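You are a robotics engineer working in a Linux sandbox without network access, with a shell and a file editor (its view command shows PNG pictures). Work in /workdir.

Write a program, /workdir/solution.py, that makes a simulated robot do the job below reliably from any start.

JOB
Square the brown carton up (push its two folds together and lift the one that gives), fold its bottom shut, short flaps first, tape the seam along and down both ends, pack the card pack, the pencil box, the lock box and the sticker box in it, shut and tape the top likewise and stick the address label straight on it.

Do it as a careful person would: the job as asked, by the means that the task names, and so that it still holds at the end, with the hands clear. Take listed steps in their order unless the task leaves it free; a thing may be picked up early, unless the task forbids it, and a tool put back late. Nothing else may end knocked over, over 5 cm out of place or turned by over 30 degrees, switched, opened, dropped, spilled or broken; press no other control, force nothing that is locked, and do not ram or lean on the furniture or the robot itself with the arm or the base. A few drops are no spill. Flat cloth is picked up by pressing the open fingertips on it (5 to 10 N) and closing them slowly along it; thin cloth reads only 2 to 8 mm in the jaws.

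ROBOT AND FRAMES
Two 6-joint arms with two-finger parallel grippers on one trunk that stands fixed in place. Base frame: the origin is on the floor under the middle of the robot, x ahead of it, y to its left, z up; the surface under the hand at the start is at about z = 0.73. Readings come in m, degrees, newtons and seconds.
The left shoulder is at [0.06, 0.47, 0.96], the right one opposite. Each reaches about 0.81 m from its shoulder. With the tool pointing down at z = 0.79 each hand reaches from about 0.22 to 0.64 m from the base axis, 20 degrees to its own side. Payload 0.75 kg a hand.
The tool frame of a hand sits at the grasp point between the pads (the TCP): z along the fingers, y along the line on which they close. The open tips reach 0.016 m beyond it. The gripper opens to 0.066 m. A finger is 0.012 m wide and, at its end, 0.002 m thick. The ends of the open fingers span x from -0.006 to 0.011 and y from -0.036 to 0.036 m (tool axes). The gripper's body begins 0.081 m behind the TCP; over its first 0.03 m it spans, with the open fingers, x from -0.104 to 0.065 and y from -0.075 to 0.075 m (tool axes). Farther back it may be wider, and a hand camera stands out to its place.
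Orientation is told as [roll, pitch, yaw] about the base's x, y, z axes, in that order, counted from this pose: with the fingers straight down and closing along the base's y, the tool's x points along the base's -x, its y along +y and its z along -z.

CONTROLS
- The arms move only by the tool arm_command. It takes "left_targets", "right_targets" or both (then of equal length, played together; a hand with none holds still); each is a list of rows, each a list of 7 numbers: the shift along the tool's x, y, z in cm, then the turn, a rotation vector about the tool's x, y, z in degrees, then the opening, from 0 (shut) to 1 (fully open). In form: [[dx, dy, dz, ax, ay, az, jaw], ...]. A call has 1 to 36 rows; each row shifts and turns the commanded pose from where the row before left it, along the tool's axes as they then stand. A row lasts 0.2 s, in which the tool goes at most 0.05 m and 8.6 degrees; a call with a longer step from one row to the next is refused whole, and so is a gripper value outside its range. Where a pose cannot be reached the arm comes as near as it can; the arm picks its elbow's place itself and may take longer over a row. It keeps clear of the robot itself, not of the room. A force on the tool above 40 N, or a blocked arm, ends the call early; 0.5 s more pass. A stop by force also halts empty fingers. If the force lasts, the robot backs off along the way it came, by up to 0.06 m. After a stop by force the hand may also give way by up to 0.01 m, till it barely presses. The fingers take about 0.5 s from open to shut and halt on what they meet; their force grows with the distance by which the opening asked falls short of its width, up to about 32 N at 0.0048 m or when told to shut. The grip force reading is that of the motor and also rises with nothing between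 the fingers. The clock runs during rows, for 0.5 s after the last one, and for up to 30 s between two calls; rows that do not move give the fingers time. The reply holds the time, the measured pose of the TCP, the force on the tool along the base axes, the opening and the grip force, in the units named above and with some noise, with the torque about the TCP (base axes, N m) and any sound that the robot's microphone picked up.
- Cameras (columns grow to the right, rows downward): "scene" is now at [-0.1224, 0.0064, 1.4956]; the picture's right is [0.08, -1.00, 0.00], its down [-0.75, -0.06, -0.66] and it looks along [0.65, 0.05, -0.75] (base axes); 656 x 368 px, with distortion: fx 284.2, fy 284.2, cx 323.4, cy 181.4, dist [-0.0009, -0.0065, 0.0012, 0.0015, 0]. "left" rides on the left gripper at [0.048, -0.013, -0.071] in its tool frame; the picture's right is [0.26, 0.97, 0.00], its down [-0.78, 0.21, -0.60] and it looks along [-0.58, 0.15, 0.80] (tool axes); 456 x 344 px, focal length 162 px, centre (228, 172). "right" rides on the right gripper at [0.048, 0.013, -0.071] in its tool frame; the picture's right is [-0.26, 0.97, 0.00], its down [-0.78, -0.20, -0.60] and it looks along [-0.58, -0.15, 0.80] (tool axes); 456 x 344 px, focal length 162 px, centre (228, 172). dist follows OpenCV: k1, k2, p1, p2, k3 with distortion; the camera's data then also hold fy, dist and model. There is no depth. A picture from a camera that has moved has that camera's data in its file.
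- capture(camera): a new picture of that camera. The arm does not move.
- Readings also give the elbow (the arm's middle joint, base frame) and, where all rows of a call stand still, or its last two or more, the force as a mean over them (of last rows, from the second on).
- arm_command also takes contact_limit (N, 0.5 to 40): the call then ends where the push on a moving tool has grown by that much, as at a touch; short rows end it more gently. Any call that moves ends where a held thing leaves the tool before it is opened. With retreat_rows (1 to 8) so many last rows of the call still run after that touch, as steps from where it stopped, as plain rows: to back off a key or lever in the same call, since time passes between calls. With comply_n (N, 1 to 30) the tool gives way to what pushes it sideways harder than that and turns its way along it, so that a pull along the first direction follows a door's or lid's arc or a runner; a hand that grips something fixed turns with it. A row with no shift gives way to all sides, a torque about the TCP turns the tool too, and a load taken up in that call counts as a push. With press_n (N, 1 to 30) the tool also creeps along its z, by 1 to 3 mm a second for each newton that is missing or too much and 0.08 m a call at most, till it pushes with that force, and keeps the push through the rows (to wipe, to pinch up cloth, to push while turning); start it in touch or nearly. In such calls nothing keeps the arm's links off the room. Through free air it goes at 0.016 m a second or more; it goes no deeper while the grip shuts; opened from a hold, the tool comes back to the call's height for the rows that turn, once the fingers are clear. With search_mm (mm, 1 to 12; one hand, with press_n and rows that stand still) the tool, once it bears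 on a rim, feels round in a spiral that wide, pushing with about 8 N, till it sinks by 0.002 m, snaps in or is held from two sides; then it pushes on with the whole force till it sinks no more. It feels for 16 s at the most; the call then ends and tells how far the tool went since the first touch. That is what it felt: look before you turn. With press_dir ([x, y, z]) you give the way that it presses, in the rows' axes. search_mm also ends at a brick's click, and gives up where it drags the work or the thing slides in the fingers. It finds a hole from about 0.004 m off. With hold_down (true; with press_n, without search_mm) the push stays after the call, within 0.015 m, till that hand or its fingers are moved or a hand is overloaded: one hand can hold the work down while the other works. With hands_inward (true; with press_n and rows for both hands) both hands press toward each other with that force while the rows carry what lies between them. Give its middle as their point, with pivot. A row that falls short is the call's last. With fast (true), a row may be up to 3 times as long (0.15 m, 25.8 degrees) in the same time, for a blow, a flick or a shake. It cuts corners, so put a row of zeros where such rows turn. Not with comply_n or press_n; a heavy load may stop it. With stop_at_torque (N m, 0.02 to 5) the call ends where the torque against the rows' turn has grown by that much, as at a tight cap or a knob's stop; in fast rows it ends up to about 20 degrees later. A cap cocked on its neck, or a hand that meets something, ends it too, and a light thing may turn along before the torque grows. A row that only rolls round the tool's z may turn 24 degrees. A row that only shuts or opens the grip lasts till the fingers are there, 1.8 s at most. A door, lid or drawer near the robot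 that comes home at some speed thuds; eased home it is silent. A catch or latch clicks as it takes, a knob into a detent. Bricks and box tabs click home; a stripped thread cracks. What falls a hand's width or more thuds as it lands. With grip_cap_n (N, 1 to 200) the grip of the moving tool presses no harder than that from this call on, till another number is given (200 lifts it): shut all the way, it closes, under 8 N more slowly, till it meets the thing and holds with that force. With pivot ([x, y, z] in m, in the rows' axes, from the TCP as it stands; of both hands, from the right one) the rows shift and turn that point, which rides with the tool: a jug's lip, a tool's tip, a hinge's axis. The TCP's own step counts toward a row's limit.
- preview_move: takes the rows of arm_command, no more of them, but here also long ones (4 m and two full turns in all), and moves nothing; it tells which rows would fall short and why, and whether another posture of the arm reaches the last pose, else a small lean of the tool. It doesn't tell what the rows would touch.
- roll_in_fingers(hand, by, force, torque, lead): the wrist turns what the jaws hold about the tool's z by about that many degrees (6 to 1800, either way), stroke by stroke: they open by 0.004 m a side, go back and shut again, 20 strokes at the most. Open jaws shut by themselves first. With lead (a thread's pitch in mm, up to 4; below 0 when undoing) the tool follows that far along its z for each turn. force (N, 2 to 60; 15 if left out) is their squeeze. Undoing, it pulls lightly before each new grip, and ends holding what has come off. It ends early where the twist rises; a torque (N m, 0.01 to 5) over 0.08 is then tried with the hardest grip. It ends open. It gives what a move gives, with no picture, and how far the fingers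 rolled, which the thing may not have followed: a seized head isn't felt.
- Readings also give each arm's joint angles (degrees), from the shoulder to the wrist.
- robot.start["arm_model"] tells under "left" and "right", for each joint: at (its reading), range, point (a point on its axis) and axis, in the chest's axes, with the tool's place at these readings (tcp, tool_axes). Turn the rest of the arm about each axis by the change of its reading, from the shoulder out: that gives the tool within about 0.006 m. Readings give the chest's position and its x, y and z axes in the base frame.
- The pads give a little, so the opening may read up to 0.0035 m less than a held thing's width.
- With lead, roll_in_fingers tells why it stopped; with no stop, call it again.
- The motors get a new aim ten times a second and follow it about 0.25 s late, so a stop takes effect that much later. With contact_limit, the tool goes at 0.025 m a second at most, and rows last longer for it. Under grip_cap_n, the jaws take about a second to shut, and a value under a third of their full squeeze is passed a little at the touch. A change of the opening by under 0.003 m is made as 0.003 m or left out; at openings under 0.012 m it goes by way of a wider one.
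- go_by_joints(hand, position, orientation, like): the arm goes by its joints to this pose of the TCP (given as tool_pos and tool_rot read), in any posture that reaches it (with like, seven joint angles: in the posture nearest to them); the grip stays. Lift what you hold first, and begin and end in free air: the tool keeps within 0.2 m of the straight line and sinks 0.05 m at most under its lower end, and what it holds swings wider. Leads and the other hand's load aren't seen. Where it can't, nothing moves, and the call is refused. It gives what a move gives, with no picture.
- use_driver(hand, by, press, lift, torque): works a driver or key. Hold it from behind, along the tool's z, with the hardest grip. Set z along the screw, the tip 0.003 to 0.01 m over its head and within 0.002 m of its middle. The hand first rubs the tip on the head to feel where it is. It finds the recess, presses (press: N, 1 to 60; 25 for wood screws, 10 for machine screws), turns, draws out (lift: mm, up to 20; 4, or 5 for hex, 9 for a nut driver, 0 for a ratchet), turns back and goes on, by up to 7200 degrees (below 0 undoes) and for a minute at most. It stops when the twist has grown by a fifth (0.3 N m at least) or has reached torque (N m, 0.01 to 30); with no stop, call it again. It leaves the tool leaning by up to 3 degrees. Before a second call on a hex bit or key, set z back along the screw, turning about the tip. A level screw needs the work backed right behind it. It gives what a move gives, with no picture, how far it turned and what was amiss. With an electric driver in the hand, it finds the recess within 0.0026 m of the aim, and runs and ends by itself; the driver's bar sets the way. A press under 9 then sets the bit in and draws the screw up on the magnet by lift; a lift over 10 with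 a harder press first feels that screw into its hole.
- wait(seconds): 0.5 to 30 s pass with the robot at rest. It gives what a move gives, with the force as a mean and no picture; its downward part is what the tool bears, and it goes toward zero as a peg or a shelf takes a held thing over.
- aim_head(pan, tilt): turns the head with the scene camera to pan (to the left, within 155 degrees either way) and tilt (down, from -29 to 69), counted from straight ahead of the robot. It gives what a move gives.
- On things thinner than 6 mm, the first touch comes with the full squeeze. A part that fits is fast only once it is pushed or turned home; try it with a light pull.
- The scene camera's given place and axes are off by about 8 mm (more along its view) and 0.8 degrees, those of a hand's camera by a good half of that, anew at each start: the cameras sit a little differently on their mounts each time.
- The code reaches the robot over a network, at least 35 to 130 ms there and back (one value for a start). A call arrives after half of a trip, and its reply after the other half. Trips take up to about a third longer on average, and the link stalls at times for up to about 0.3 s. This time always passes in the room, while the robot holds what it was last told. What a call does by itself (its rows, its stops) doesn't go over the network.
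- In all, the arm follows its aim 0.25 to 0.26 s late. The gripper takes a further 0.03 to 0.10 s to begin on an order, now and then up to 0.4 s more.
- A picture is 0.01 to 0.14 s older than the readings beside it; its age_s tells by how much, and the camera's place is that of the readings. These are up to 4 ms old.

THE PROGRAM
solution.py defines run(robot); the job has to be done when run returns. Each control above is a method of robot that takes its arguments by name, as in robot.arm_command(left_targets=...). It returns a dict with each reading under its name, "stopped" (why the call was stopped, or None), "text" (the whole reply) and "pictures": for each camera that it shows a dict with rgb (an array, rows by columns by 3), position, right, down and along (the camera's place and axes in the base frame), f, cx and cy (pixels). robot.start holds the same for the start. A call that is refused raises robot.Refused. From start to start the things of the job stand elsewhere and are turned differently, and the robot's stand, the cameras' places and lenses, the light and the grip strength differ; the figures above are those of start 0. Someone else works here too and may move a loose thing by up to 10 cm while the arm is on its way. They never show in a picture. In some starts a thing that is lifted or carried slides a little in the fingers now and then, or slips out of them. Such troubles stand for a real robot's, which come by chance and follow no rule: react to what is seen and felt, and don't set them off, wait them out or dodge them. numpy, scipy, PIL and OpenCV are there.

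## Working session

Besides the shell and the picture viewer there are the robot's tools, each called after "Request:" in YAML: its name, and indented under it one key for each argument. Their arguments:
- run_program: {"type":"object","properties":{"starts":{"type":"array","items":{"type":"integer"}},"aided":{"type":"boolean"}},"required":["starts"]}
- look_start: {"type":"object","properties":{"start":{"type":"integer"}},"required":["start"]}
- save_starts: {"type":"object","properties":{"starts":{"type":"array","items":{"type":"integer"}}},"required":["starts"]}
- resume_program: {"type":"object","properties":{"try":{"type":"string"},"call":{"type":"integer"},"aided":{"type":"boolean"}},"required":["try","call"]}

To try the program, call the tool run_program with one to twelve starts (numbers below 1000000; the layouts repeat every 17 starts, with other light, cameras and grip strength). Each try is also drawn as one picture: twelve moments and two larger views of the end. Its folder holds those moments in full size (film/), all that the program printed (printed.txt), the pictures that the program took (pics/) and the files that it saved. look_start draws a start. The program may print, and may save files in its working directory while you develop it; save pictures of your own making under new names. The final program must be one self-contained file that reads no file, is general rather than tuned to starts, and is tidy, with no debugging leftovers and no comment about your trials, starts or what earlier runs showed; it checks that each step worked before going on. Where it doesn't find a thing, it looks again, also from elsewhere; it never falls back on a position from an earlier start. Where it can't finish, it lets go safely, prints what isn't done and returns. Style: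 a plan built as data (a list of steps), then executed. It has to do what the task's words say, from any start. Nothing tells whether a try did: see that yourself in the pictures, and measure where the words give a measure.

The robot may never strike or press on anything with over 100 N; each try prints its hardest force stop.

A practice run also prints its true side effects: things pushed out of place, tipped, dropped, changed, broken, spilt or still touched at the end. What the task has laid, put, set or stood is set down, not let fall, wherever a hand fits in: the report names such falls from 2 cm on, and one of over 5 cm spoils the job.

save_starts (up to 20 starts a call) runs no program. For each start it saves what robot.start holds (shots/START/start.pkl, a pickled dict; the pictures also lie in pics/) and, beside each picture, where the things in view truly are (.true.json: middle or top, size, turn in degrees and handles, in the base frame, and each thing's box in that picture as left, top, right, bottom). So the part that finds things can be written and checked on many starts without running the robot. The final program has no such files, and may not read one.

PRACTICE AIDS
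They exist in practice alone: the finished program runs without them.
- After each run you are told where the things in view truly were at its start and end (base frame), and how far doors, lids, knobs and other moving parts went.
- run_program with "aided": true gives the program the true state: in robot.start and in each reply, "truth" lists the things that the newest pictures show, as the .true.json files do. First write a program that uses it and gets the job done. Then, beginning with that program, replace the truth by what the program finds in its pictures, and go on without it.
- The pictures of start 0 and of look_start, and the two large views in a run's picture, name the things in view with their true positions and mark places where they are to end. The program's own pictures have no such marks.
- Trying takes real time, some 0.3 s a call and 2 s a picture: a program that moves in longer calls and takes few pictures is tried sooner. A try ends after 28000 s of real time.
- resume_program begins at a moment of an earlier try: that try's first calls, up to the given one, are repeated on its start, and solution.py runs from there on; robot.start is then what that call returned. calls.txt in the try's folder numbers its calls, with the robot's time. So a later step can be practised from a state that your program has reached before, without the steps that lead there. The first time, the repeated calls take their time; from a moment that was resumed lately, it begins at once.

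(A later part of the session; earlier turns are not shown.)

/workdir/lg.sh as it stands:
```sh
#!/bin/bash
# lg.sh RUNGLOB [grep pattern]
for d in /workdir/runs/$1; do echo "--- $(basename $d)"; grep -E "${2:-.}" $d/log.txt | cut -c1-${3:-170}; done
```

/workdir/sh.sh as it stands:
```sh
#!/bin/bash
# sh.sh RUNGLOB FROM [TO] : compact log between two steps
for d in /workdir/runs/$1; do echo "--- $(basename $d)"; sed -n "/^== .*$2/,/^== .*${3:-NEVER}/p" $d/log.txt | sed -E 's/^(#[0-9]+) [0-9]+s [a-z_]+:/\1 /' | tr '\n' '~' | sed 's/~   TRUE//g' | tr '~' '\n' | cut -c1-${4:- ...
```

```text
truly, at the start (base frame, m): card pack middle [0.426, 0.295, 0.742], turned -21.0 degrees; brown carton inside top [0.447, -0.125, 0.808], turned -90.0 degrees; pencil box middle [0.541, 0.098, 0.739], turned 105.0 degrees; lock box middle [0.379, 0.031, 0.746], turned -77.0 degrees; sticker box middle [0.402, 0.201, 0.744], turned -108.0 degrees; address label middle [0.63, 0.11, 0.806], turned -90.0 degrees; brown carton back bottom flap middle [0.403, -0.275, 0.741], turned to 0.0 degrees (shut 90.0, open 0.0); brown carton back wall middle [0.487, -0.275, 0.741], turned to 178.0 degrees (shut 90.0, open 0.0); brown carton front bottom flap middle [0.403, -0.125, 0.732], turned to 0.0 degrees (shut 90.0, open 0.0); brown carton left bottom flap middle [0.407, -0.095, 0.738], turned to 0.0 degrees (shut 90.0, open 0.0); brown carton left wall middle [0.487, -0.095, 0.738], turned to 2.0 degrees (shut 90.0, open 0.0); brown carton back top flap middle [0.571, -0.275, 0.741], turned to 0.0 degrees (shut 90.0, open 0.0); brown carton front top flap middle [0.571, -0.125, 0.732], turned to 0.0 degrees (shut 90.0, open 0.0); brown carton left top flap middle [0.567, -0.095, 0.738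], turned to 0.0 degrees (shut 90.0, open 0.0); red tape gun middle [0.506, -0.526, 0.759], turned 10.0 degrees; label feeder middle [0.683, 0.11, 0.767], turned -90.0 degrees
truly, at the end (base frame, m): brown carton middle [0.438, -0.027, 0.777], turned -40.0 degrees; address label middle [0.416, -0.06, 0.826], turned -130.0 degrees; brown carton back top flap middle [0.369, -0.119, 0.823], turned to 90.2 degrees (shut 90.0, open 0.0); brown carton right top flap middle [0.443, -0.133, 0.819], turned to 90.0 degrees (shut 90.0, open 0.0); brown carton back wall middle [0.345, -0.149, 0.777], turned to 92.6 degrees (shut 90.0, open 0.0); brown carton right wall middle [0.473, -0.156, 0.777], turned to 87.4 degrees (shut 90.0, open 0.0); red tape gun middle [0.508, -0.525, 0.759], turned 11.0 degrees; brown carton front top flap middle [0.413, -0.056, 0.823], turned to 90.3 degrees (shut 90.0, open 0.0); brown carton left top flap middle [0.339, -0.042, 0.819], turned to 90.0 degrees (shut 90.0, open 0.0); brown carton left wall middle [0.309, -0.019, 0.777], turned to 87.4 degrees (shut 90.0, open 0.0)
truly, parts that move: brown carton back bottom flap turns from 90 (shut) to 0 (open) degrees: 0 at the start, -12.6 to 90.3 on the way, 90 at the end; brown carton back wall turns from 90 (shut) to 0 (open) degrees: 178 at the start, 45 to 178 on the way, 92.6 at the end; brown carton front bottom flap turns from 90 (shut) to 0 (open) degrees: 0 at the start, -12.4 to 90.3 on the way, 90 at the end; brown carton left bottom flap turns from 90 (shut) to 0 (open) degrees: 0 at the start, -2 to 113 on the way, 89.7 at the end; brown carton left wall turns from 90 (shut) to 0 (open) degrees: 2 at the start, 2 to 135 on the way, 87.4 at the end; brown carton back top flap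 turns from 90 (shut) to 0 (open) degrees: 0 at the start, -56.8 to 90.3 on the way, 90.2 at the end; brown carton front top flap turns from 90 (shut) to 0 (open) degrees: 0 at the start, -58.4 to 90.4 on the way, 90.3 at the end; brown carton left top flap turns from 90 (shut) to 0 (open) degrees: 0 at the start, -3 to 111.3 on the way, 90 at the end

start 77: the program ran to its end; ended at 930 s after 512 calls; force stops 0; side effects: none; picture: runs/129_start77/film.png
truly, at the start (base frame, m): brown carton middle [0.41, -0.137, 0.732], turned -111.0 degrees; card pack middle [0.446, 0.098, 0.742], turned 72.0 degrees; brown carton inside top [0.373, -0.123, 0.808], turned -111.0 degrees; pencil box middle [0.336, 0.124, 0.739], turned 105.0 degrees; lock box middle [0.49, 0.228, 0.746], turned 178.0 degrees; sticker box middle [0.289, 0.297, 0.744], turned -57.0 degrees; address label middle [0.526, 0.091, 0.806], turned -101.0 degrees; brown carton left bottom flap middle [0.346, -0.081, 0.738], turned to 0.0 degrees (shut 90.0, open 0.0); brown carton front bottom flap middle [0.332, -0.107, 0.732], turned to 0.0 degrees (shut 90.0, open 0.0); brown carton left wall middle [0.421, -0.109, 0.738], turned to 2.0 degrees (shut 90.0, open 0.0); brown carton back bottom flap middle [0.279, -0.247, 0.741], turned to 0.0 degrees (shut 90.0, open 0.0); label feeder middle [0.578, 0.081, 0.767], turned -101.0 degrees; brown carton back wall middle [0.357, -0.277, 0.741], turned to 178.0 degrees (shut 90.0, open 0.0); brown carton left top flap middle [0.496, -0.137, 0.738], turned to 0.0 degrees (shut 90.0, open 0.0); brown carton front top flap middle [0.489, -0.167, 0.732], turned to 0.0 degrees (shut 90.0, open 0.0); brown carton back top flap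 middle [0.436, -0.307, 0.741], turned to 0.0 degrees (shut 90.0, open 0.0)
truly, at the end (base frame, m): brown carton middle [0.4, -0.025, 0.777], turned -34.0 degrees; address label middle [0.373, -0.06, 0.825], turned -126.0 degrees; brown carton back top flap middle [0.34, -0.124, 0.823], turned to 90.1 degrees (shut 90.0, open 0.0); brown carton right top flap middle [0.415, -0.131, 0.819], turned to 90.0 degrees (shut 90.0, open 0.0); brown carton back wall middle [0.319, -0.156, 0.777], turned to 92.6 degrees (shut 90.0, open 0.0); brown carton right wall middle [0.447, -0.151, 0.777], turned to 87.4 degrees (shut 90.0, open 0.0); red tape gun middle [0.41, -0.57, 0.759], turned 23.0 degrees; brown carton front top flap middle [0.378, -0.057, 0.823], turned to 90.3 degrees (shut 90.0, open 0.0); brown carton left top flap middle [0.303, -0.051, 0.819], turned to 90.0 degrees (shut 90.0, open 0.0); brown carton left wall middle [0.271, -0.031, 0.777], turned to 87.4 degrees (shut 90.0, open 0.0); carton leaflet middle [0.726, -0.28, 0.863], turned -91.0 degrees; label feeder middle [0.578, 0.081, 0.767], turned -101.0 degrees
truly, parts that move: brown carton left bottom flap turns from 90 (shut) to 0 (open) degrees: 0 at the start, -2 to 111.9 on the way, 89.7 at the end; brown carton front bottom flap turns from 90 (shut) to 0 (open) degrees: 0 at the start, -11.8 to 90.3 on the way, 90 at the end; brown carton left wall turns from 90 (shut) to 0 (open) degrees: 2 at the start, 2 to 135 on the way, 87.4 at the end; brown carton back bottom flap turns from 90 (shut) to 0 (open) degrees: 0 at the start, -9.9 to 90.3 on the way, 90 at the end; brown carton back wall turns from 90 (shut) to 0 (open) degrees: 178 at the start, 45 to 178 on the way, 92.6 at the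 end; brown carton left top flap turns from 90 (shut) to 0 (open) degrees: 0 at the start, -0.3 to 112.1 on the way, 90 at the end; brown carton front top flap turns from 90 (shut) to 0 (open) degrees: 0 at the start, -60.4 to 90.3 on the way, 90.3 at the end; brown carton back top flap turns from 90 (shut) to 0 (open) degrees: 0 at the start, -57 to 90.3 on the way, 90.1 at the end

start 78: the program ran to its end; ended at 406 s after 224 calls; force stops 5, the hardest at 46 N; side effects: none; picture: runs/129_start78/film.png
truly, at the start (base frame, m): brown carton middle [0.315, -0.118, 0.732], turned -70.0 degrees; card pack middle [0.396, 0.122, 0.742], turned 142.0 degrees; brown carton inside top [0.278, -0.132, 0.808], turned -70.0 degrees; pencil box middle [0.384, 0.336, 0.739], turned -3.0 degrees; lock box middle [0.345, 0.268, 0.746], turned 172.0 degrees; sticker box middle [0.587, 0.023, 0.744], turned 108.0 degrees; address label middle [0.533, 0.146, 0.806], turned -81.0 degrees; brown carton left wall middle [0.304, -0.09, 0.738], turned to 2.0 degrees (shut 90.0, open 0.0); brown carton left top flap middle [0.379, -0.062, 0.738], turned to 0.0 degrees (shut 90.0, open 0.0); brown carton front top flap middle [0.394, -0.089, 0.732], turned to 0.0 degrees (shut 90.0, open 0.0); brown carton left bottom flap middle [0.229, -0.118, 0.738], turned to 0.0 degrees (shut 90.0, open 0.0); label feeder middle [0.585, 0.154, 0.767], turned -81.0 degrees; brown carton front bottom flap middle [0.236, -0.147, 0.732], turned to 0.0 degrees (shut 90.0, open 0.0); brown carton back wall middle [0.367, -0.259, 0.741], turned to 178.0 degrees (shut 90.0, open 0.0); brown carton back top flap middle [0.445, -0.23, 0.741], turned to 0.0 degrees (shut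 90.0, open 0.0); brown carton back bottom flap middle [0.288, -0.288, 0.741], turned to 0.0 degrees (shut 90.0, open 0.0)
truly, at the end (base frame, m): brown carton middle [0.324, -0.012, 0.732], turned -68.0 degrees; card pack middle [0.503, 0.324, 0.742], turned -1.0 degrees; brown carton inside top [0.288, -0.026, 0.808], turned -68.0 degrees; pencil box middle [0.384, 0.336, 0.739], turned -3.0 degrees; lock box middle [0.345, 0.268, 0.746], turned 172.0 degrees; sticker box middle [0.403, 0.182, 0.744], turned 153.0 degrees; address label middle [0.533, 0.146, 0.806], turned -81.0 degrees; red tape gun middle [0.425, -0.508, 0.759], turned 1.0 degrees; brown carton back bottom flap middle [0.302, -0.182, 0.741], turned to 0.4 degrees (shut 90.0, open 0.0); brown carton back wall middle [0.38, -0.151, 0.741], turned to 178.0 degrees (shut 90.0, open 0.0); brown carton back top flap middle [0.458, -0.12, 0.741], turned to 0.2 degrees (shut 90.0, open 0.0); label feeder middle [0.585, 0.154, 0.767], turned -81.0 degrees; brown carton left top flap middle [0.388, 0.046, 0.738], turned to 0.2 degrees (shut 90.0, open 0.0); brown carton front bottom flap middle [0.247, -0.043, 0.732], turned to 0.1 degrees (shut 90.0, open 0.0); brown carton left wall middle [0.313, 0.016, 0.738], turned to 2.0 degrees (shut 90.0, open 0.0); brown carton front top flap middle [0.402, 0.019, 0.732], turned to 0.0 degrees (shut 90.0, open 0.0)
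truly, parts that move: brown carton left wall turns from 90 (shut) to 0 (open) degrees: 2 at the start, 2 to 2 on the way, 2 at the end; brown carton left top flap turns from 90 (shut) to 0 (open) degrees: 0 at the start, 0 to 0.2 on the way, 0.2 at the end; brown carton front top flap turns from 90 (shut) to 0 (open) degrees: 0 at the start, 0 to 0 on the way, 0 at the end; brown carton left bottom flap turns from 90 (shut) to 0 (open) degrees: 0 at the start, 0 to 0.2 on the way, 0.2 at the end; brown carton front bottom flap turns from 90 (shut) to 0 (open) degrees: 0 at the start, 0 to 0.1 on the way, 0.1 at the end; brown carton back wall turns from 90 (shut) to 0 (open) degrees: 178 at the start, 178 to 178 on the way, 178 at the end; brown carton back top flap turns from 90 (shut) to 0 (open) degrees: 0 at the start, 0 to 0.2 on the way, 0.2 at the end; brown carton back bottom flap turns from 90 (shut) to 0 (open) degrees: 0 at the start, 0 to 0.4 on the way, 0.4 at the end

start 79: the program ran to its end; ended at 838 s after 475 calls; force stops 0; side effects: none; picture: runs/129_start79/film.png
truly, at the start (base frame, m): brown carton middle [0.326, -0.064, 0.732], turned -88.0 degrees; card pack middle [0.43, 0.313, 0.742], turned 121.0 degrees; brown carton inside top [0.286, -0.066, 0.808], turned -88.0 degrees; pencil box middle [0.443, 0.17, 0.739], turned 156.0 degrees; lock box middle [0.32, 0.303, 0.746], turned -75.0 degrees; sticker box middle [0.286, 0.12, 0.744], turned -159.0 degrees; address label middle [0.551, 0.196, 0.806], turned -93.0 degrees; brown carton left wall middle [0.325, -0.034, 0.738], turned to 2.0 degrees (shut 90.0, open 0.0); brown carton left top flap middle [0.404, -0.031, 0.738], turned to 0.0 degrees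 (shut 90.0, open 0.0); brown carton front top flap middle [0.41, -0.061, 0.732], turned to 0.0 degrees (shut 90.0, open 0.0); brown carton left bottom flap middle [0.245, -0.037, 0.738], turned to 0.0 degrees (shut 90.0, open 0.0); brown carton front bottom flap middle [0.242, -0.068, 0.732], turned to 0.0 degrees (shut 90.0, open 0.0); brown carton back wall middle [0.331, -0.214, 0.741], turned to 178.0 degrees (shut 90.0, open 0.0); brown carton back top flap middle [0.415, -0.211, 0.741], turned to 0.0 degrees (shut 90.0, open 0.0); brown carton back bottom flap middle [0.248, -0.217, 0.741], turned to 0.0 degrees (shut 90.0, open 0.0); label feeder middle [0.604, 0.193, 0.767], turned -93.0 degrees
truly, at the end (base frame, m): brown carton middle [0.417, -0.018, 0.777], turned -45.0 degrees; address label middle [0.391, -0.048, 0.826], turned -135.0 degrees; red tape gun middle [0.444, -0.383, 0.759], turned 9.0 degrees; brown carton right top flap middle [0.413, -0.124, 0.819], turned to 90.0 degrees (shut 90.0, open 0.0); brown carton back top flap middle [0.341, -0.104, 0.823], turned to 90.1 degrees (shut 90.0, open 0.0); brown carton back wall middle [0.314, -0.132, 0.777], turned to 92.5 degrees (shut 90.0, open 0.0); brown carton right wall middle [0.441, -0.15, 0.777], turned to 87.5 degrees (shut 90.0, open 0.0); brown carton front top flap middle [0.39, -0.045, 0.823], turned to 90.3 degrees (shut 90.0, open 0.0); brown carton left top flap middle [0.318, -0.025, 0.819], turned to 90.0 degrees (shut 90.0, open 0.0); label feeder middle [0.604, 0.193, 0.767], turned -93.0 degrees; brown carton left wall middle [0.289, 0.0, 0.777], turned to 87.5 degrees (shut 90.0, open 0.0)
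truly, parts that move: brown carton left wall turns from 90 (shut) to 0 (open) degrees: 2 at the start, 2 to 135 on the way, 87.5 at the end; brown carton left top flap turns from 90 (shut) to 0 (open) degrees: 0 at the start, -0.5 to 109.8 on the way, 90 at the end; brown carton front top flap turns from 90 (shut) to 0 (open) degrees: 0 at the start, -54.4 to 90.3 on the way, 90.3 at the end; brown carton left bottom flap turns from 90 (shut) to 0 (open) degrees: 0 at the start, -2.7 to 109.9 on the way, 89.7 at the end; brown carton front bottom flap turns from 90 (shut) to 0 (open) degrees: 0 at the start, -13.3 to 90.3 on the way, 90 at the end; brown carton back wall turns from 90 (shut) to 0 (open) degrees: 178 at the start, 45 to 178 on the way, 92.5 at the end; brown carton back top flap turns from 90 (shut) to 0 (open) degrees: 0 at the start, -56.8 to 90.2 on the way, 90.1 at the end; brown carton back bottom flap turns from 90 (shut) to 0 (open) degrees: 0 at the start, -11.1 to 90.3 on the way, 90 at the end

start 80: the program ran to its end; ended at 994 s after 560 calls; force stops 2, the hardest at 42 N; side effects: none; picture: runs/129_start80/film.png
truly, at the start (base frame, m): brown carton middle [0.387, -0.075, 0.732], turned -90.0 degrees; card pack middle [0.282, 0.125, 0.742], turned -87.0 degrees; brown carton inside top [0.347, -0.075, 0.808], turned -90.0 degrees; pencil box middle [0.469, 0.301, 0.739], turned 163.0 degrees; lock box middle [0.365, 0.3, 0.746], turned 152.0 degrees; sticker box middle [0.468, 0.176, 0.744], turned 128.0 degrees; address label middle [0.53, 0.16, 0.806], turned -90.0 degrees; brown carton left bottom flap middle [0.307, -0.045, 0.738], turned to 0.0 degrees (shut 90.0, open 0.0); brown carton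 left wall middle [0.387, -0.045, 0.738], turned to 2.0 degrees (shut 90.0, open 0.0); brown carton front bottom flap middle [0.303, -0.075, 0.732], turned to 0.0 degrees (shut 90.0, open 0.0); brown carton left top flap middle [0.467, -0.045, 0.738], turned to 0.0 degrees (shut 90.0, open 0.0); brown carton back wall middle [0.387, -0.225, 0.741], turned to 178.0 degrees (shut 90.0, open 0.0); brown carton back bottom flap middle [0.303, -0.225, 0.741], turned to 0.0 degrees (shut 90.0, open 0.0); brown carton front top flap middle [0.471, -0.075, 0.732], turned to 0.0 degrees (shut 90.0, open 0.0); brown carton back top flap middle [0.471, -0.225, 0.741], turned to 0.0 degrees (shut 90.0, open 0.0); label feeder middle [0.583, 0.16, 0.767], turned -90.0 degrees
truly, at the end (base frame, m): brown carton middle [0.402, 0.013, 0.777], turned -33.0 degrees; address label middle [0.377, -0.024, 0.826], turned -125.0 degrees; red tape gun middle [0.405, -0.474, 0.759], turned 12.0 degrees; brown carton back top flap middle [0.344, -0.087, 0.823], turned to 90.3 degrees (shut 90.0, open 0.0); brown carton back wall middle [0.323, -0.119, 0.777], turned to 92.6 degrees (shut 90.0, open 0.0); brown carton right top flap middle [0.419, -0.092, 0.819], turned to 90.0 degrees (shut 90.0, open 0.0); brown carton right wall middle [0.451, -0.112, 0.777], turned to 87.4 degrees (shut 90.0, open 0.0); brown carton front top flap middle [0.381, -0.019, 0.823], turned to 90.3 degrees (shut 90.0, open 0.0); brown carton left top flap middle [0.306, -0.014, 0.819], turned to 90.0 degrees (shut 90.0, open 0.0); label feeder middle [0.584, 0.159, 0.767], turned -90.0 degrees; brown carton left wall middle [0.273, 0.005, 0.777], turned to 87.4 degrees (shut 90.0, open 0.0)
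truly, parts that move: brown carton left bottom flap turns from 90 (shut) to 0 (open) degrees: 0 at the start, -2.1 to 109.5 on the way, 89.7 at the end; brown carton left wall turns from 90 (shut) to 0 (open) degrees: 2 at the start, 2 to 135 on the way, 87.4 at the end; brown carton front bottom flap turns from 90 (shut) to 0 (open) degrees: 0 at the start, -13.7 to 90.2 on the way, 90 at the end; brown carton left top flap turns from 90 (shut) to 0 (open) degrees: 0 at the start, -1.4 to 111 on the way, 90 at the end; brown carton back wall turns from 90 (shut) to 0 (open) degrees: 178 at the start, 45 to 178 on the way, 92.6 at the end; brown carton back bottom flap turns from 90 (shut) to 0 (open) degrees: 0 at the start, -11.8 to 90.3 on the way, 90 at the end; brown carton front top flap turns from 90 (shut) to 0 (open) degrees: 0 at the start, -54.4 to 90.3 on the way, 90.3 at the end; brown carton back top flap turns from 90 (shut) to 0 (open) degrees: 0 at the start, -54.7 to 90.3 on the way, 90.3 at the end

start 81: the program ran to its end; ended at 913 s after 536 calls; force stops 0; side effects: none; picture: runs/129_start81/film.png
truly, at the start (base frame, m): brown carton middle [0.345, -0.176, 0.732], turned -77.0 degrees; card pack middle [0.321, 0.011, 0.742], turned -82.0 degrees; brown carton inside top [0.306, -0.185, 0.808], turned -77.0 degrees; pencil box middle [0.429, 0.049, 0.739], turned 82.0 degrees; lock box middle [0.369, 0.176, 0.746], turned -16.0 degrees; sticker box middle [0.507, 0.195, 0.744], turned -141.0 degrees; address label middle [0.527, 0.012, 0.806], turned -66.0 degrees; brown carton back top flap middle [0.46, -0.303, 0.741], turned to 0.0 degrees (shut 90.0, open 0.0); brown carton back wall middle [0.378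, -0.322, 0.741], turned to 178.0 degrees (shut 90.0, open 0.0); brown carton front top flap middle [0.426, -0.157, 0.732], turned to 0.0 degrees (shut 90.0, open 0.0); brown carton left top flap middle [0.416, -0.129, 0.738], turned to 0.0 degrees (shut 90.0, open 0.0); brown carton back bottom flap middle [0.296, -0.341, 0.741], turned to 0.0 degrees (shut 90.0, open 0.0); brown carton left wall middle [0.338, -0.147, 0.738], turned to 2.0 degrees (shut 90.0, open 0.0); brown carton front bottom flap middle [0.263, -0.195, 0.732], turned to 0.0 degrees (shut 90.0, open 0.0); brown carton left bottom flap middle [0.26, -0.164, 0.738], turned to 0.0 degrees (shut 90.0, open 0.0); red tape gun middle [0.474, -0.565, 0.759], turned 24.0 degrees
truly, at the end (base frame, m): brown carton middle [0.418, -0.016, 0.777], turned -40.0 degrees; address label middle [0.396, -0.049, 0.825], turned -130.0 degrees; brown carton back top flap middle [0.349, -0.109, 0.823], turned to 90.1 degrees (shut 90.0, open 0.0); brown carton right top flap middle [0.423, -0.122, 0.819], turned to 90.0 degrees (shut 90.0, open 0.0); brown carton back wall middle [0.325, -0.138, 0.777], turned to 92.6 degrees (shut 90.0, open 0.0); brown carton right wall middle [0.453, -0.145, 0.777], turned to 87.4 degrees (shut 90.0, open 0.0); red tape gun middle [0.473, -0.562, 0.759], turned 26.0 degrees; brown carton front top flap middle [0.393, -0.045, 0.823], turned to 90.3 degrees (shut 90.0, open 0.0); brown carton left top flap middle [0.319, -0.032, 0.819], turned to 90.0 degrees (shut 90.0, open 0.0); brown carton left wall middle [0.289, -0.009, 0.777], turned to 87.4 degrees (shut 90.0, open 0.0)
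truly, parts that move: brown carton back top flap turns from 90 (shut) to 0 (open) degrees: 0 at the start, -55.9 to 90.2 on the way, 90.1 at the end; brown carton back wall turns from 90 (shut) to 0 (open) degrees: 178 at the start, 45 to 178 on the way, 92.6 at the end; brown carton front top flap turns from 90 (shut) to 0 (open) degrees: 0 at the start, -54 to 90.3 on the way, 90.3 at the end; brown carton left top flap turns from 90 (shut) to 0 (open) degrees: 0 at the start, -3.9 to 109.8 on the way, 90 at the end; brown carton back bottom flap turns from 90 (shut) to 0 (open) degrees: 0 at the start, -10.9 to 90.3 on the way, 90 at the end; brown carton left wall turns from 90 (shut) to 0 (open) degrees: 2 at the start, 2 to 135 on the way, 87.4 at the end; brown carton front bottom flap turns from 90 (shut) to 0 (open) degrees: 0 at the start, -13 to 90.3 on the way, 90 at the end; brown carton left bottom flap turns from 90 (shut) to 0 (open) degrees: 0 at the start, -1.3 to 109.1 on the way, 89.7 at the end

start 82: the program ran to its end; ended at 894 s after 498 calls; force stops 0; side effects: none; picture: runs/129_start82/film.png
truly, at the start (base frame, m): brown carton middle [0.487, -0.075, 0.732], turned -90.0 degrees; card pack middle [0.382, 0.125, 0.742], turned -87.0 degrees; brown carton inside top [0.447, -0.075, 0.808], turned -90.0 degrees; pencil box middle [0.55, 0.074, 0.739], turned -6.0 degrees; lock box middle [0.482, 0.229, 0.746], turned 33.0 degrees; sticker box middle [0.477, 0.318, 0.744], turned -27.0 degrees; address label middle [0.63, 0.16, 0.806], turned -90.0 degrees; brown carton left bottom flap middle [0.407, -0.045, 0.738], turned to 0.0 degrees (shut 90.0, open 0.0); brown carton front bottom flap middle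 [0.403, -0.075, 0.732], turned to 0.0 degrees (shut 90.0, open 0.0); brown carton left wall middle [0.487, -0.045, 0.738], turned to 2.0 degrees (shut 90.0, open 0.0); brown carton back bottom flap middle [0.403, -0.225, 0.741], turned to 0.0 degrees (shut 90.0, open 0.0); label feeder middle [0.683, 0.16, 0.767], turned -90.0 degrees; brown carton left top flap middle [0.567, -0.045, 0.738], turned to 0.0 degrees (shut 90.0, open 0.0); brown carton back wall middle [0.487, -0.225, 0.741], turned to 178.0 degrees (shut 90.0, open 0.0); brown carton front top flap middle [0.571, -0.075, 0.732], turned to 0.0 degrees (shut 90.0, open 0.0); brown carton back top flap middle [0.571, -0.225, 0.741], turned to 0.0 degrees (shut 90.0, open 0.0)
truly, at the end (base frame, m): brown carton middle [0.442, -0.032, 0.777], turned -39.0 degrees; address label middle [0.42, -0.065, 0.825], turned -128.0 degrees; brown carton back top flap middle [0.374, -0.125, 0.823], turned to 90.3 degrees (shut 90.0, open 0.0); brown carton back wall middle [0.35, -0.155, 0.777], turned to 92.5 degrees (shut 90.0, open 0.0); brown carton right top flap middle [0.448, -0.138, 0.819], turned to 90.0 degrees (shut 90.0, open 0.0); red tape gun middle [0.504, -0.478, 0.759], turned 11.0 degrees; brown carton right wall middle [0.479, -0.161, 0.777], turned to 87.5 degrees (shut 90.0, open 0.0); brown carton front top flap middle [0.418, -0.061, 0.823], turned to 90.3 degrees (shut 90.0, open 0.0); brown carton left top flap middle [0.344, -0.048, 0.819], turned to 90.0 degrees (shut 90.0, open 0.0); brown carton left wall middle [0.314, -0.025, 0.777], turned to 87.5 degrees (shut 90.0, open 0.0)
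truly, parts that move: brown carton left bottom flap turns from 90 (shut) to 0 (open) degrees: 0 at the start, -2.9 to 112.3 on the way, 89.7 at the end; brown carton front bottom flap turns from 90 (shut) to 0 (open) degrees: 0 at the start, -12.1 to 90.3 on the way, 90 at the end; brown carton left wall turns from 90 (shut) to 0 (open) degrees: 2 at the start, 2 to 135 on the way, 87.5 at the end; brown carton back bottom flap turns from 90 (shut) to 0 (open) degrees: 0 at the start, -14.3 to 90.3 on the way, 90 at the end; brown carton left top flap turns from 90 (shut) to 0 (open) degrees: 0 at the start, -1.8 to 111.9 on the way, 90 at the end; brown carton back wall turns from 90 (shut) to 0 (open) degrees: 178 at the start, 45 to 178 on the way, 92.5 at the end; brown carton front top flap turns from 90 (shut) to 0 (open) degrees: 0 at the start, -61.8 to 90.3 on the way, 90.3 at the end; brown carton back top flap turns from 90 (shut) to 0 (open) degrees: 0 at the start, -56.3 to 90.3 on the way, 90.3 at the end

start 83: the program ran to its end; ended at 901 s after 525 calls; force stops 0; side effects: none; picture: runs/129_start83/film.png
truly, at the start (base frame, m): card pack middle [0.281, -0.081, 0.742], turned -132.0 degrees; brown carton inside top [0.404, -0.254, 0.808], turned -99.0 degrees; pencil box middle [0.401, 0.05, 0.739], turned -128.0 degrees; lock box middle [0.466, -0.069, 0.746], turned -179.0 degrees; sticker box middle [0.407, 0.171, 0.744], turned 117.0 degrees; address label middle [0.53, 0.01, 0.806], turned -90.0 degrees; brown carton back bottom flap middle [0.336, -0.395, 0.741], turned to 0.0 degrees (shut 90.0, open 0.0); brown carton front bottom flap middle [0.36, -0.247, 0.732], turned to 0.0 degrees (shut 90.0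, open 0.0); brown carton left bottom flap middle [0.369, -0.218, 0.738], turned to 0.0 degrees (shut 90.0, open 0.0); brown carton back wall middle [0.419, -0.408, 0.741], turned to 178.0 degrees (shut 90.0, open 0.0); brown carton left wall middle [0.448, -0.23, 0.738], turned to 2.0 degrees (shut 90.0, open 0.0); brown carton back top flap middle [0.501, -0.421, 0.741], turned to 0.0 degrees (shut 90.0, open 0.0); brown carton front top flap middle [0.525, -0.273, 0.732], turned to 0.0 degrees (shut 90.0, open 0.0); brown carton left top flap middle [0.526, -0.243, 0.738], turned to 0.0 degrees (shut 90.0, open 0.0); label feeder middle [0.583, 0.01, 0.767], turned -90.0 degrees; red tape gun middle [0.406, -0.626, 0.759], turned 10.0 degrees
truly, at the end (base frame, m): brown carton middle [0.402, -0.041, 0.777], turned -36.0 degrees; address label middle [0.376, -0.076, 0.825], turned -126.0 degrees; brown carton back top flap middle [0.34, -0.139, 0.823], turned to 90.3 degrees (shut 90.0, open 0.0); brown carton right top flap middle [0.415, -0.146, 0.819], turned to 90.0 degrees (shut 90.0, open 0.0); brown carton back wall middle [0.318, -0.17, 0.777], turned to 92.6 degrees (shut 90.0, open 0.0); brown carton right wall middle [0.447, -0.167, 0.777], turned to 87.4 degrees (shut 90.0, open 0.0); brown carton front top flap middle [0.38, -0.072, 0.823], turned to 90.3 degrees (shut 90.0, open 0.0); brown carton left top flap middle [0.305, -0.064, 0.819], turned to 90.0 degrees (shut 90.0, open 0.0); red tape gun middle [0.406, -0.628, 0.759], turned 10.0 degrees; brown carton left wall middle [0.273, -0.043, 0.777], turned to 87.4 degrees (shut 90.0, open 0.0); carton leaflet middle [0.756, -0.34, 0.863], turned -90.0 degrees
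truly, parts that move: brown carton back bottom flap turns from 90 (shut) to 0 (open) degrees: 0 at the start, -11.7 to 90.3 on the way, 90 at the end; brown carton front bottom flap turns from 90 (shut) to 0 (open) degrees: 0 at the start, -12.9 to 90.3 on the way, 90 at the end; brown carton left bottom flap turns from 90 (shut) to 0 (open) degrees: 0 at the start, -2.2 to 107.8 on the way, 89.7 at the end; brown carton back wall turns from 90 (shut) to 0 (open) degrees: 178 at the start, 45 to 178 on the way, 92.6 at the end; brown carton left wall turns from 90 (shut) to 0 (open) degrees: 2 at the start, 2 to 135 on the way, 87.4 at the end; brown carton back top flap turns from 90 (shut) to 0 (open) degrees: 0 at the start, -57 to 90.3 on the way, 90.3 at the end; brown carton front top flap turns from 90 (shut) to 0 (open) degrees: 0 at the start, -59.5 to 90.3 on the way, 90.3 at the end; brown carton left top flap turns from 90 (shut) to 0 (open) degrees: 0 at the start, -2.5 to 110.1 on the way, 90 at the end

start 84: the program ran to its end; ended at 858 s after 492 calls; force stops 0; side effects: none; picture: runs/129_start84/film.png
truly, at the start (base frame, m): brown carton middle [0.415, -0.104, 0.732], turned -102.0 degrees; card pack middle [0.267, 0.075, 0.742], turned -86.0 degrees; brown carton inside top [0.376, -0.096, 0.808], turned -102.0 degrees; pencil box middle [0.305, 0.257, 0.739], turned 88.0 degrees; lock box middle [0.425, 0.158, 0.746], turned 114.0 degrees; sticker box middle [0.503, 0.262, 0.744], turned -9.0 degrees; address label middle [0.546, 0.105, 0.806], turned -104.0 degrees; brown carton left bottom flap middle [0.342, -0.059, 0.738], turned to 0.0 degrees (shut 90.0, open 0.0); brown carton front bottom flap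 middle [0.333, -0.087, 0.732], turned to 0.0 degrees (shut 90.0, open 0.0); brown carton left wall middle [0.421, -0.075, 0.738], turned to 2.0 degrees (shut 90.0, open 0.0); brown carton back bottom flap middle [0.303, -0.234, 0.741], turned to 0.0 degrees (shut 90.0, open 0.0); brown carton left top flap middle [0.499, -0.091, 0.738], turned to 0.0 degrees (shut 90.0, open 0.0); brown carton back wall middle [0.385, -0.251, 0.741], turned to 178.0 degrees (shut 90.0, open 0.0); label feeder middle [0.598, 0.093, 0.767], turned -104.0 degrees; brown carton front top flap middle [0.497, -0.121, 0.732], turned to 0.0 degrees (shut 90.0, open 0.0); brown carton back top flap middle [0.467, -0.268, 0.741], turned to 0.0 degrees (shut 90.0, open 0.0)
truly, at the end (base frame, m): brown carton middle [0.407, -0.05, 0.777], turned -44.0 degrees; address label middle [0.376, -0.086, 0.825], turned -137.0 degrees; brown carton right top flap middle [0.404, -0.157, 0.819], turned to 90.0 degrees (shut 90.0, open 0.0); brown carton back top flap middle [0.331, -0.138, 0.823], turned to 90.2 degrees (shut 90.0, open 0.0); brown carton back wall middle [0.305, -0.165, 0.777], turned to 92.6 degrees (shut 90.0, open 0.0); brown carton right wall middle [0.432, -0.182, 0.777], turned to 87.4 degrees (shut 90.0, open 0.0); red tape gun middle [0.452, -0.525, 0.759], turned -11.0 degrees; brown carton front top flap middle [0.38, -0.078, 0.823], turned to 90.3 degrees (shut 90.0, open 0.0); brown carton left top flap middle [0.308, -0.059, 0.819], turned to 90.0 degrees (shut 90.0, open 0.0); brown carton left wall middle [0.279, -0.033, 0.777], turned to 87.4 degrees (shut 90.0, open 0.0); label feeder middle [0.598, 0.093, 0.767], turned -104.0 degrees
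truly, parts that move: brown carton left bottom flap turns from 90 (shut) to 0 (open) degrees: 0 at the start, -1.1 to 111 on the way, 89.7 at the end; brown carton front bottom flap turns from 90 (shut) to 0 (open) degrees: 0 at the start, -12.5 to 90.3 on the way, 90 at the end; brown carton left wall turns from 90 (shut) to 0 (open) degrees: 2 at the start, 2 to 135 on the way, 87.4 at the end; brown carton back bottom flap turns from 90 (shut) to 0 (open) degrees: 0 at the start, -12.9 to 90.3 on the way, 90 at the end; brown carton left top flap turns from 90 (shut) to 0 (open) degrees: 0 at the start, -1.8 to 111.2 on the way, 90 at the end; brown carton back wall turns from 90 (shut) to 0 (open) degrees: 178 at the start, 45 to 178 on the way, 92.6 at the end; brown carton front top flap turns from 90 (shut) to 0 (open) degrees: 0 at the start, -55.7 to 90.3 on the way, 90.3 at the end; brown carton back top flap turns from 90 (shut) to 0 (open) degrees: 0 at the start, -57.4 to 90.3 on the way, 90.2 at the end
```

```bash
cd /workdir; ./lg.sh '129_*' 'Trouble|Not done|job is done|Traceback|STOP' 130; ./sh.sh '129_start78' 'square the carton' NEVER 150 | grep -v "travel\|OWN" | head -90
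```

```text
--- 129_start55
   STOP stopped in row 4 (left hand): the held thing left the tool; the commanded pose is now the measured one
Trouble in the step 'pack the sticker box': what the left hand carried has slipped out of its fingers
The job is done.
--- 129_start69
Trouble in the step 'make room': the sticker box would not be gripped
The job is done.
--- 129_start72
The job is done.
--- 129_start76
Trouble in the step 'pack the sticker box': the sticker box lies where the hand cannot take it for packing
The job is done.
--- 129_start77
The job is done.
--- 129_start78
   STOP stopped in row 4 (left hand): the force on the tool passed its limit at 46 N (the readings are from after the 
   STOP stopped in row 3 (left hand): the force on the tool passed its limit at 41 N (the readings are from after the 
Trouble in the step 'square the carton up': a move was stopped by a force
Trouble in the step 'square the carton up': the fingers have slipped off the folds
   STOP stopped in row 5 (left hand): the force on the tool passed its limit at 40 N (the readings are from after the 
Trouble in the step 'square the carton up': the fingers have slipped off the folds
   STOP stopped in row 4 (left hand): the force on the tool passed its limit at 46 N (the readings are from after the 
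Trouble in the step 'square the carton up': the fingers have slipped off the folds
   STOP stopped in row 5 (left hand): the force on the tool passed its limit at 46 N (the readings are from after the 
Trouble in the step 'square the carton up': the fingers have slipped off the folds
Not done: square the carton up; stand it bottom up; fold the bottom's short flaps; fold the bottom's long flaps; take the tape gun
--- 129_start79
The job is done.
--- 129_start80
Trouble in the step 'square the carton up': the fingers have slipped off the folds
Trouble in the step 'square the carton up': the fingers have slipped off the folds
   STOP stopped in row 5 (left hand): the force on the tool passed its limit at 42 N (the readings are from after the 
   STOP stopped in row 1 (left hand): the force on the tool passed its limit at 40 N (the readings are from after the 
The job is done.
--- 129_start81
The job is done.
--- 129_start82
The job is done.
--- 129_start83
The job is done.
--- 129_start84
The job is done.
--- 129_start78
== 69 [4] square the carton up
#72 move l 300,72,757 e 3,-4,2 F 1,0,2 g 46.4 | r 435,-317,757 e -0,-1,0 F -4,-1,2 g 45.6 | 
#73 settle l 296,76,753 e -1,1,-2 F 2,-3,-0 g 46.4 | 
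#74 settle l 296,77,753 e -1,1,-2 F 3,-4,-2 g 46.4 | 
#75 move l 296,77,746 e -1,2,4 F -5,9,18 g 46.4 | r 435,-317,750 e 0,-1,-1 F -5,-1,3 g 45.6 | 
#76 move l 296,77,746 e -1,2,4 F -5,9,21 g 46.4 | r 435,-317,749 e 0,-1,-1 F -5,1,3 g 45.6 | 
#77 move l 296,77,746 e -1,2,4 F -5,9,19 g 46.4 | r 436,-317,748 e 1,-1,1 F -4,-1,5 g 46.0 | 
#78 move l 296,77,746 e -0,2,4 F -4,8,19 g 46.4 | r 436,-317,748 e 1,-1,3 F -6,-2,9 g 46.4 | 
#79 move l 296,77,746 e -1,2,1 F -1,1,2 g 46.8 | r 436,-317,748 e 1,-1,1 F -3,-1,2 g 46.0 | 
   STOP stopped in row 4 (left hand): the force on the tool passed its limit at 46 N (the readings are from after the 
   STOP stopped in row 3 (left hand): the force on the tool passed its limit at 41 N (the readings are from after the 
#81 move l 303,65,746 e 0,0,0 F 2,-4,-0 g 46.4 | 
Trouble in the step 'square the carton up': a move was stopped by a force at trouble LW=2
#83 move l 303,66,746 e -0,1,0 F 1,-3,-1 g 46.4 | r 436,-316,750 e -0,0,1 F -3,0,2 g 45.6 | 
#84 move l 298,78,802 e -2,5,-4 F 2,-4,-3 g 46.4 | r 440,-333,804 e -2,0,-2 F -1,1,-4 g 45.6 | 
== 91 [3] bring the flat carton into reach
== 101 [4] square the carton up
#104 move l 296,73,757 e -1,-2,1 F -2,2,2 g 46.4 | r 430,-316,756 e -5,-1,-1 F -4,0,2 g 45.6 | 
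#105 settle l 298,74,756 e 0,-1,0 F -2,3,2 g 46.4 | r 437,-317,756 e 2,-1,-1 F -4,-1,2 g 45.6 | 
#106 move l 298,75,746 e 0,0,4 F -6,11,13 g 46.4 | r 437,-317,750 e 2,-1,-1 F -4,-0,3 g 45.6 | 
#107 move l 298,75,746 e 0,0,4 F -7,10,14 g 46.4 | r 437,-317,748 e 2,-1,-1 F -3,-0,3 g 45.6 | 
#108 move l 298,75,746 e 0,0,4 F -7,12,13 g 46.4 | r 437,-317,748 e 2,-1,1 F -5,-1,7 g 46.0 | 
#109 move l 298,75,746 e 0,0,4 F -7,10,12 g 46.4 | r 437,-317,748 e 2,-1,3 F -6,-1,11 g 46.4 | 
#110 move l 297,75,746 e 0,-0,0 F -3,4,2 g 46.4 | r 437,-317,748 e 2,-1,1 F -4,0,2 g 46.0 | 
#111 move l 305,43,751 e 0,-2,2 F -3,4,2 g 46.4 | 
#112 move l 305,43,752 e -0,3,-1 F -3,8,2 g 46.8 | r 433,-305,749 e 9,-13,-3 F 6,-8,-3 g 45.6 | 
#113 move l 308,39,755 e 1,2,-0 F -2,5,2 g 46.8 | r 422,-287,777 e 7,-12,-3 F 7,-4,-4 g 45.6 | 
Trouble in the step 'square the carton up': the fingers have slipped off the folds at trouble LW=2
#115 move l 307,38,756 e -0,-1,1 F -1,0,-1 g 46.4 | r 423,-288,776 e 1,-1,-1 F 0,-0,0 g 45.6 | 
#116 move l 303,49,811 e -1,2,-4 F 3,-6,-3 g 46.4 | r 432,-305,829 e 3,-0,-3 F 0,-0,-3 g 45.6 | 
== 122 [3] bring the flat carton into reach
== 132 [4] square the carton up
#135 move l 287,84,755 e -2,1,-1 F -3,4,2 g 46.4 | r 427,-308,756 e -1,-0,-0 F -4,-1,3 g 45.6 | 
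#136 settle l 288,82,755 e -1,-1,-1 F -2,5,2 g 46.4 | 
#137 move l 289,82,746 e -0,-1,4 F -6,12,14 g 46.4 | r 428,-308,750 e -1,-0,-1 F -4,0,3 g 45.6 | 
#138 move l 289,82,746 e -0,-1,4 F -6,12,14 g 46.4 | r 428,-308,748 e -1,-0,-1 F -5,-1,3 g 45.6 | 
#139 move l 289,82,746 e -0,-1,4 F -7,12,14 g 46.4 | r 428,-308,748 e -0,0,1 F -5,-2,4 g 45.6 | 
#140 move l 289,82,746 e -0,-1,4 F -5,12,13 g 46.4 | r 428,-308,748 e -0,-0,3 F -8,-4,12 g 45.2 | 
#141 move l 289,82,747 e -0,-1,1 F -2,3,-0 g 46.4 | r 428,-308,748 e -1,-0,1 F -5,-0,2 g 45.6 | 
   STOP stopped in row 5 (left hand): the force on the tool passed its limit at 40 N (the readings are from after the 
#143 move l 297,54,752 e -1,1,3 F -3,6,1 g 46.8 | 
#144 move l 297,56,752 e -1,8,-1 F -2,8,1 g 46.8 | r 421,-299,749 e 4,-15,-3 F 8,-7,-4 g 45.6 | 
#145 move l 297,47,755 e -2,2,-1 F -1,3,-2 g 46.8 | r 403,-268,778 e -6,-0,-3 F 4,1,-4 g 45.6 | 
Trouble in the step 'square the carton up': the fingers have slipped off the folds at trouble LW=2
#147 move l 296,47,755 e -2,0,-0 F 2,-5,-2 g 46.4 | r 397,-268,777 e -6,-0,-1 F 2,1,-0 g 45.6 | 
#148 move l 288,59,810 e -4,3,-3 F 3,-5,-3 g 46.4 | r 403,-286,830 e -2,-1,-3 F -2,-0,-3 g 45.6 | 
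== 155 [3] bring the flat carton into reach
#167 move r 361,-129,759 e 8,-4,12 F -2,-10,18 g 66.0 | 
#168 move r 359,-124,805 e -4,0,-2 F 0,0,-4 g 65.6 | 
== 172 [4] square the carton up
#175 move l 303,85,757 e 2,-2,1 F -0,1,3 g 46.4 | r 425,-307,755 e -4,1,-1 F -6,0,3 g 45.6 | 
#176 settle l 300,87,755 e -1,-0,-1 F 0,-1,2 g 46.4 | r 430,-307,755 e 1,1,-2 F -3,-1,2 g 45.6 | 
#177 move l 300,88,746 e -1,1,4 F -4,8,13 g 46.4 | r 431,-307,750 e 1,1,-1 F -4,-0,2 g 45.6 | 
#178 move l 300,88,746 e -1,1,4 F -4,8,13 g 46.4 | r 431,-307,749 e 2,1,-1 F -2,-1,3 g 45.6 | 
#179 move l 300,88,746 e -1,1,4 F -4,7,14 g 46.4 | r 431,-307,748 e 2,1,1 F -5,-0,5 g 46.0 | 
#180 move l 300,88,746 e -1,1,4 F -4,8,14 g 46.4 | r 431,-307,748 e 2,0,3 F -6,-2,12 g 46.4 | 
#181 move l 300,88,746 e -1,1,1 F -0,3,5 g 46.4 | r 431,-307,748 e 2,0,0 F -5,0,2 g 45.6 | 
   STOP stopped in row 4 (left hand): the force on the tool passed its limit at 46 N (the readings are from after the 
#183 move l 304,58,751 e -4,2,1 F -4,4,2 g 46.8 | 
#184 move l 305,57,751 e -3,6,-2 F -2,6,2 g 46.8 | r 423,-297,749 e 4,-13,-4 F 6,-5,-4 g 45.6 | 
#185 move l 308,53,755 e -1,5,-1 F -1,3,2 g 46.4 | r 412,-280,776 e 2,-13,-5 F 6,-5,-4 g 45.6 | 
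#186 move l 307,53,758 e -3,4,-3 F 2,-5,-4 g 46.4 | r 397,-239,826 e -2,2,-1 F 0,-2,-4 g 45.6 | 
Trouble in the step 'square the carton up': the fingers have slipped off the folds at trouble LW=2
#188 move l 304,56,755 e -3,4,-3 F 3,-6,-4 g 46.4 | r 396,-236,828 e -1,2,1 F -3,-2,0 g 45.6 | 
#189 move l 296,73,811 e -4,3,-2 F 3,-6,-3 g 46.4 | r 402,-250,883 e 0,-0,-2 F 1,-1,-4 g 45.6 | 
== 196 [3] bring the flat carton into reach
== 206 [4] square the carton up
#209 move l 296,99,757 e 2,-2,2 F -0,-0,2 g 46.4 | r 426,-290,754 e -7,1,-2 F -4,-1,3 g 45.6 | 
#210 settle l 294,101,754 e -0,-0,-2 F 1,-1,1 g 46.4 | r 431,-289,755 e -1,1,-1 F -2,-0,-1 g 45.6 | 
#211 move l 294,101,746 e -0,0,4 F -4,6,17 g 46.4 | r 432,-290,749 e 0,1,-2 F -3,-2,2 g 45.6 | 
#212 move l 294,101,746 e -0,0,4 F -4,6,16 g 46.4 | r 432,-290,748 e 0,0,-1 F -4,-2,5 g 46.0 | 
#213 move l 294,101,746 e -0,0,4 F -3,6,16 g 46.4 | r 433,-290,748 e 0,0,1 F -6,-3,9 g 46.4 | 
#214 move l 294,101,746 e -0,0,4 F -4,6,15 g 46.4 | r 433,-290,748 e 1,0,3 F -8,-3,13 g 46.4 | 
#215 move l 294,101,746 e -1,0,1 F 1,0,-0 g 46.4 | r 433,-290,748 e 1,0,1 F -5,-1,2 g 45.6 | 
   STOP stopped in row 5 (left hand): the force on the tool passed its limit at 46 N (the readings are from after the 
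#217 move l 303,69,752 e 1,-0,2 F -4,5,2 g 46.4 | 
#218 move l 304,63,755 e 0,-1,2 F -1,2,0 g 46.4 | r 417,-266,750 e -3,1,-3 F 5,1,-5 g 45.6 | 
#219 move l 304,60,757 e -0,-1,1 F -1,3,-3 g 46.4 | r 407,-250,778 e -5,-0,-3 F 6,2,-4 g 45.6 | 
Trouble in the step 'square the carton up': the fingers have slipped off the folds
#220 move l 304,60,757 e -0,-0,0 F -1,2,-2 g 46.4 | r 402,-250,777 e -5,-0,-0 F -1,0,2 g 45.6 | 
#221 move l 298,70,812 e -3,-0,-4 F 2,-5,-3 g 46.4 | r 407,-266,832 e -3,1,-1 F -0,-1,-4 g 45.6 | 
Not done: square the carton up; stand it bottom up; fold the bottom's short flaps; fold the bottom's long flaps; take the tape gun; tape the bottom; p
real 500
```

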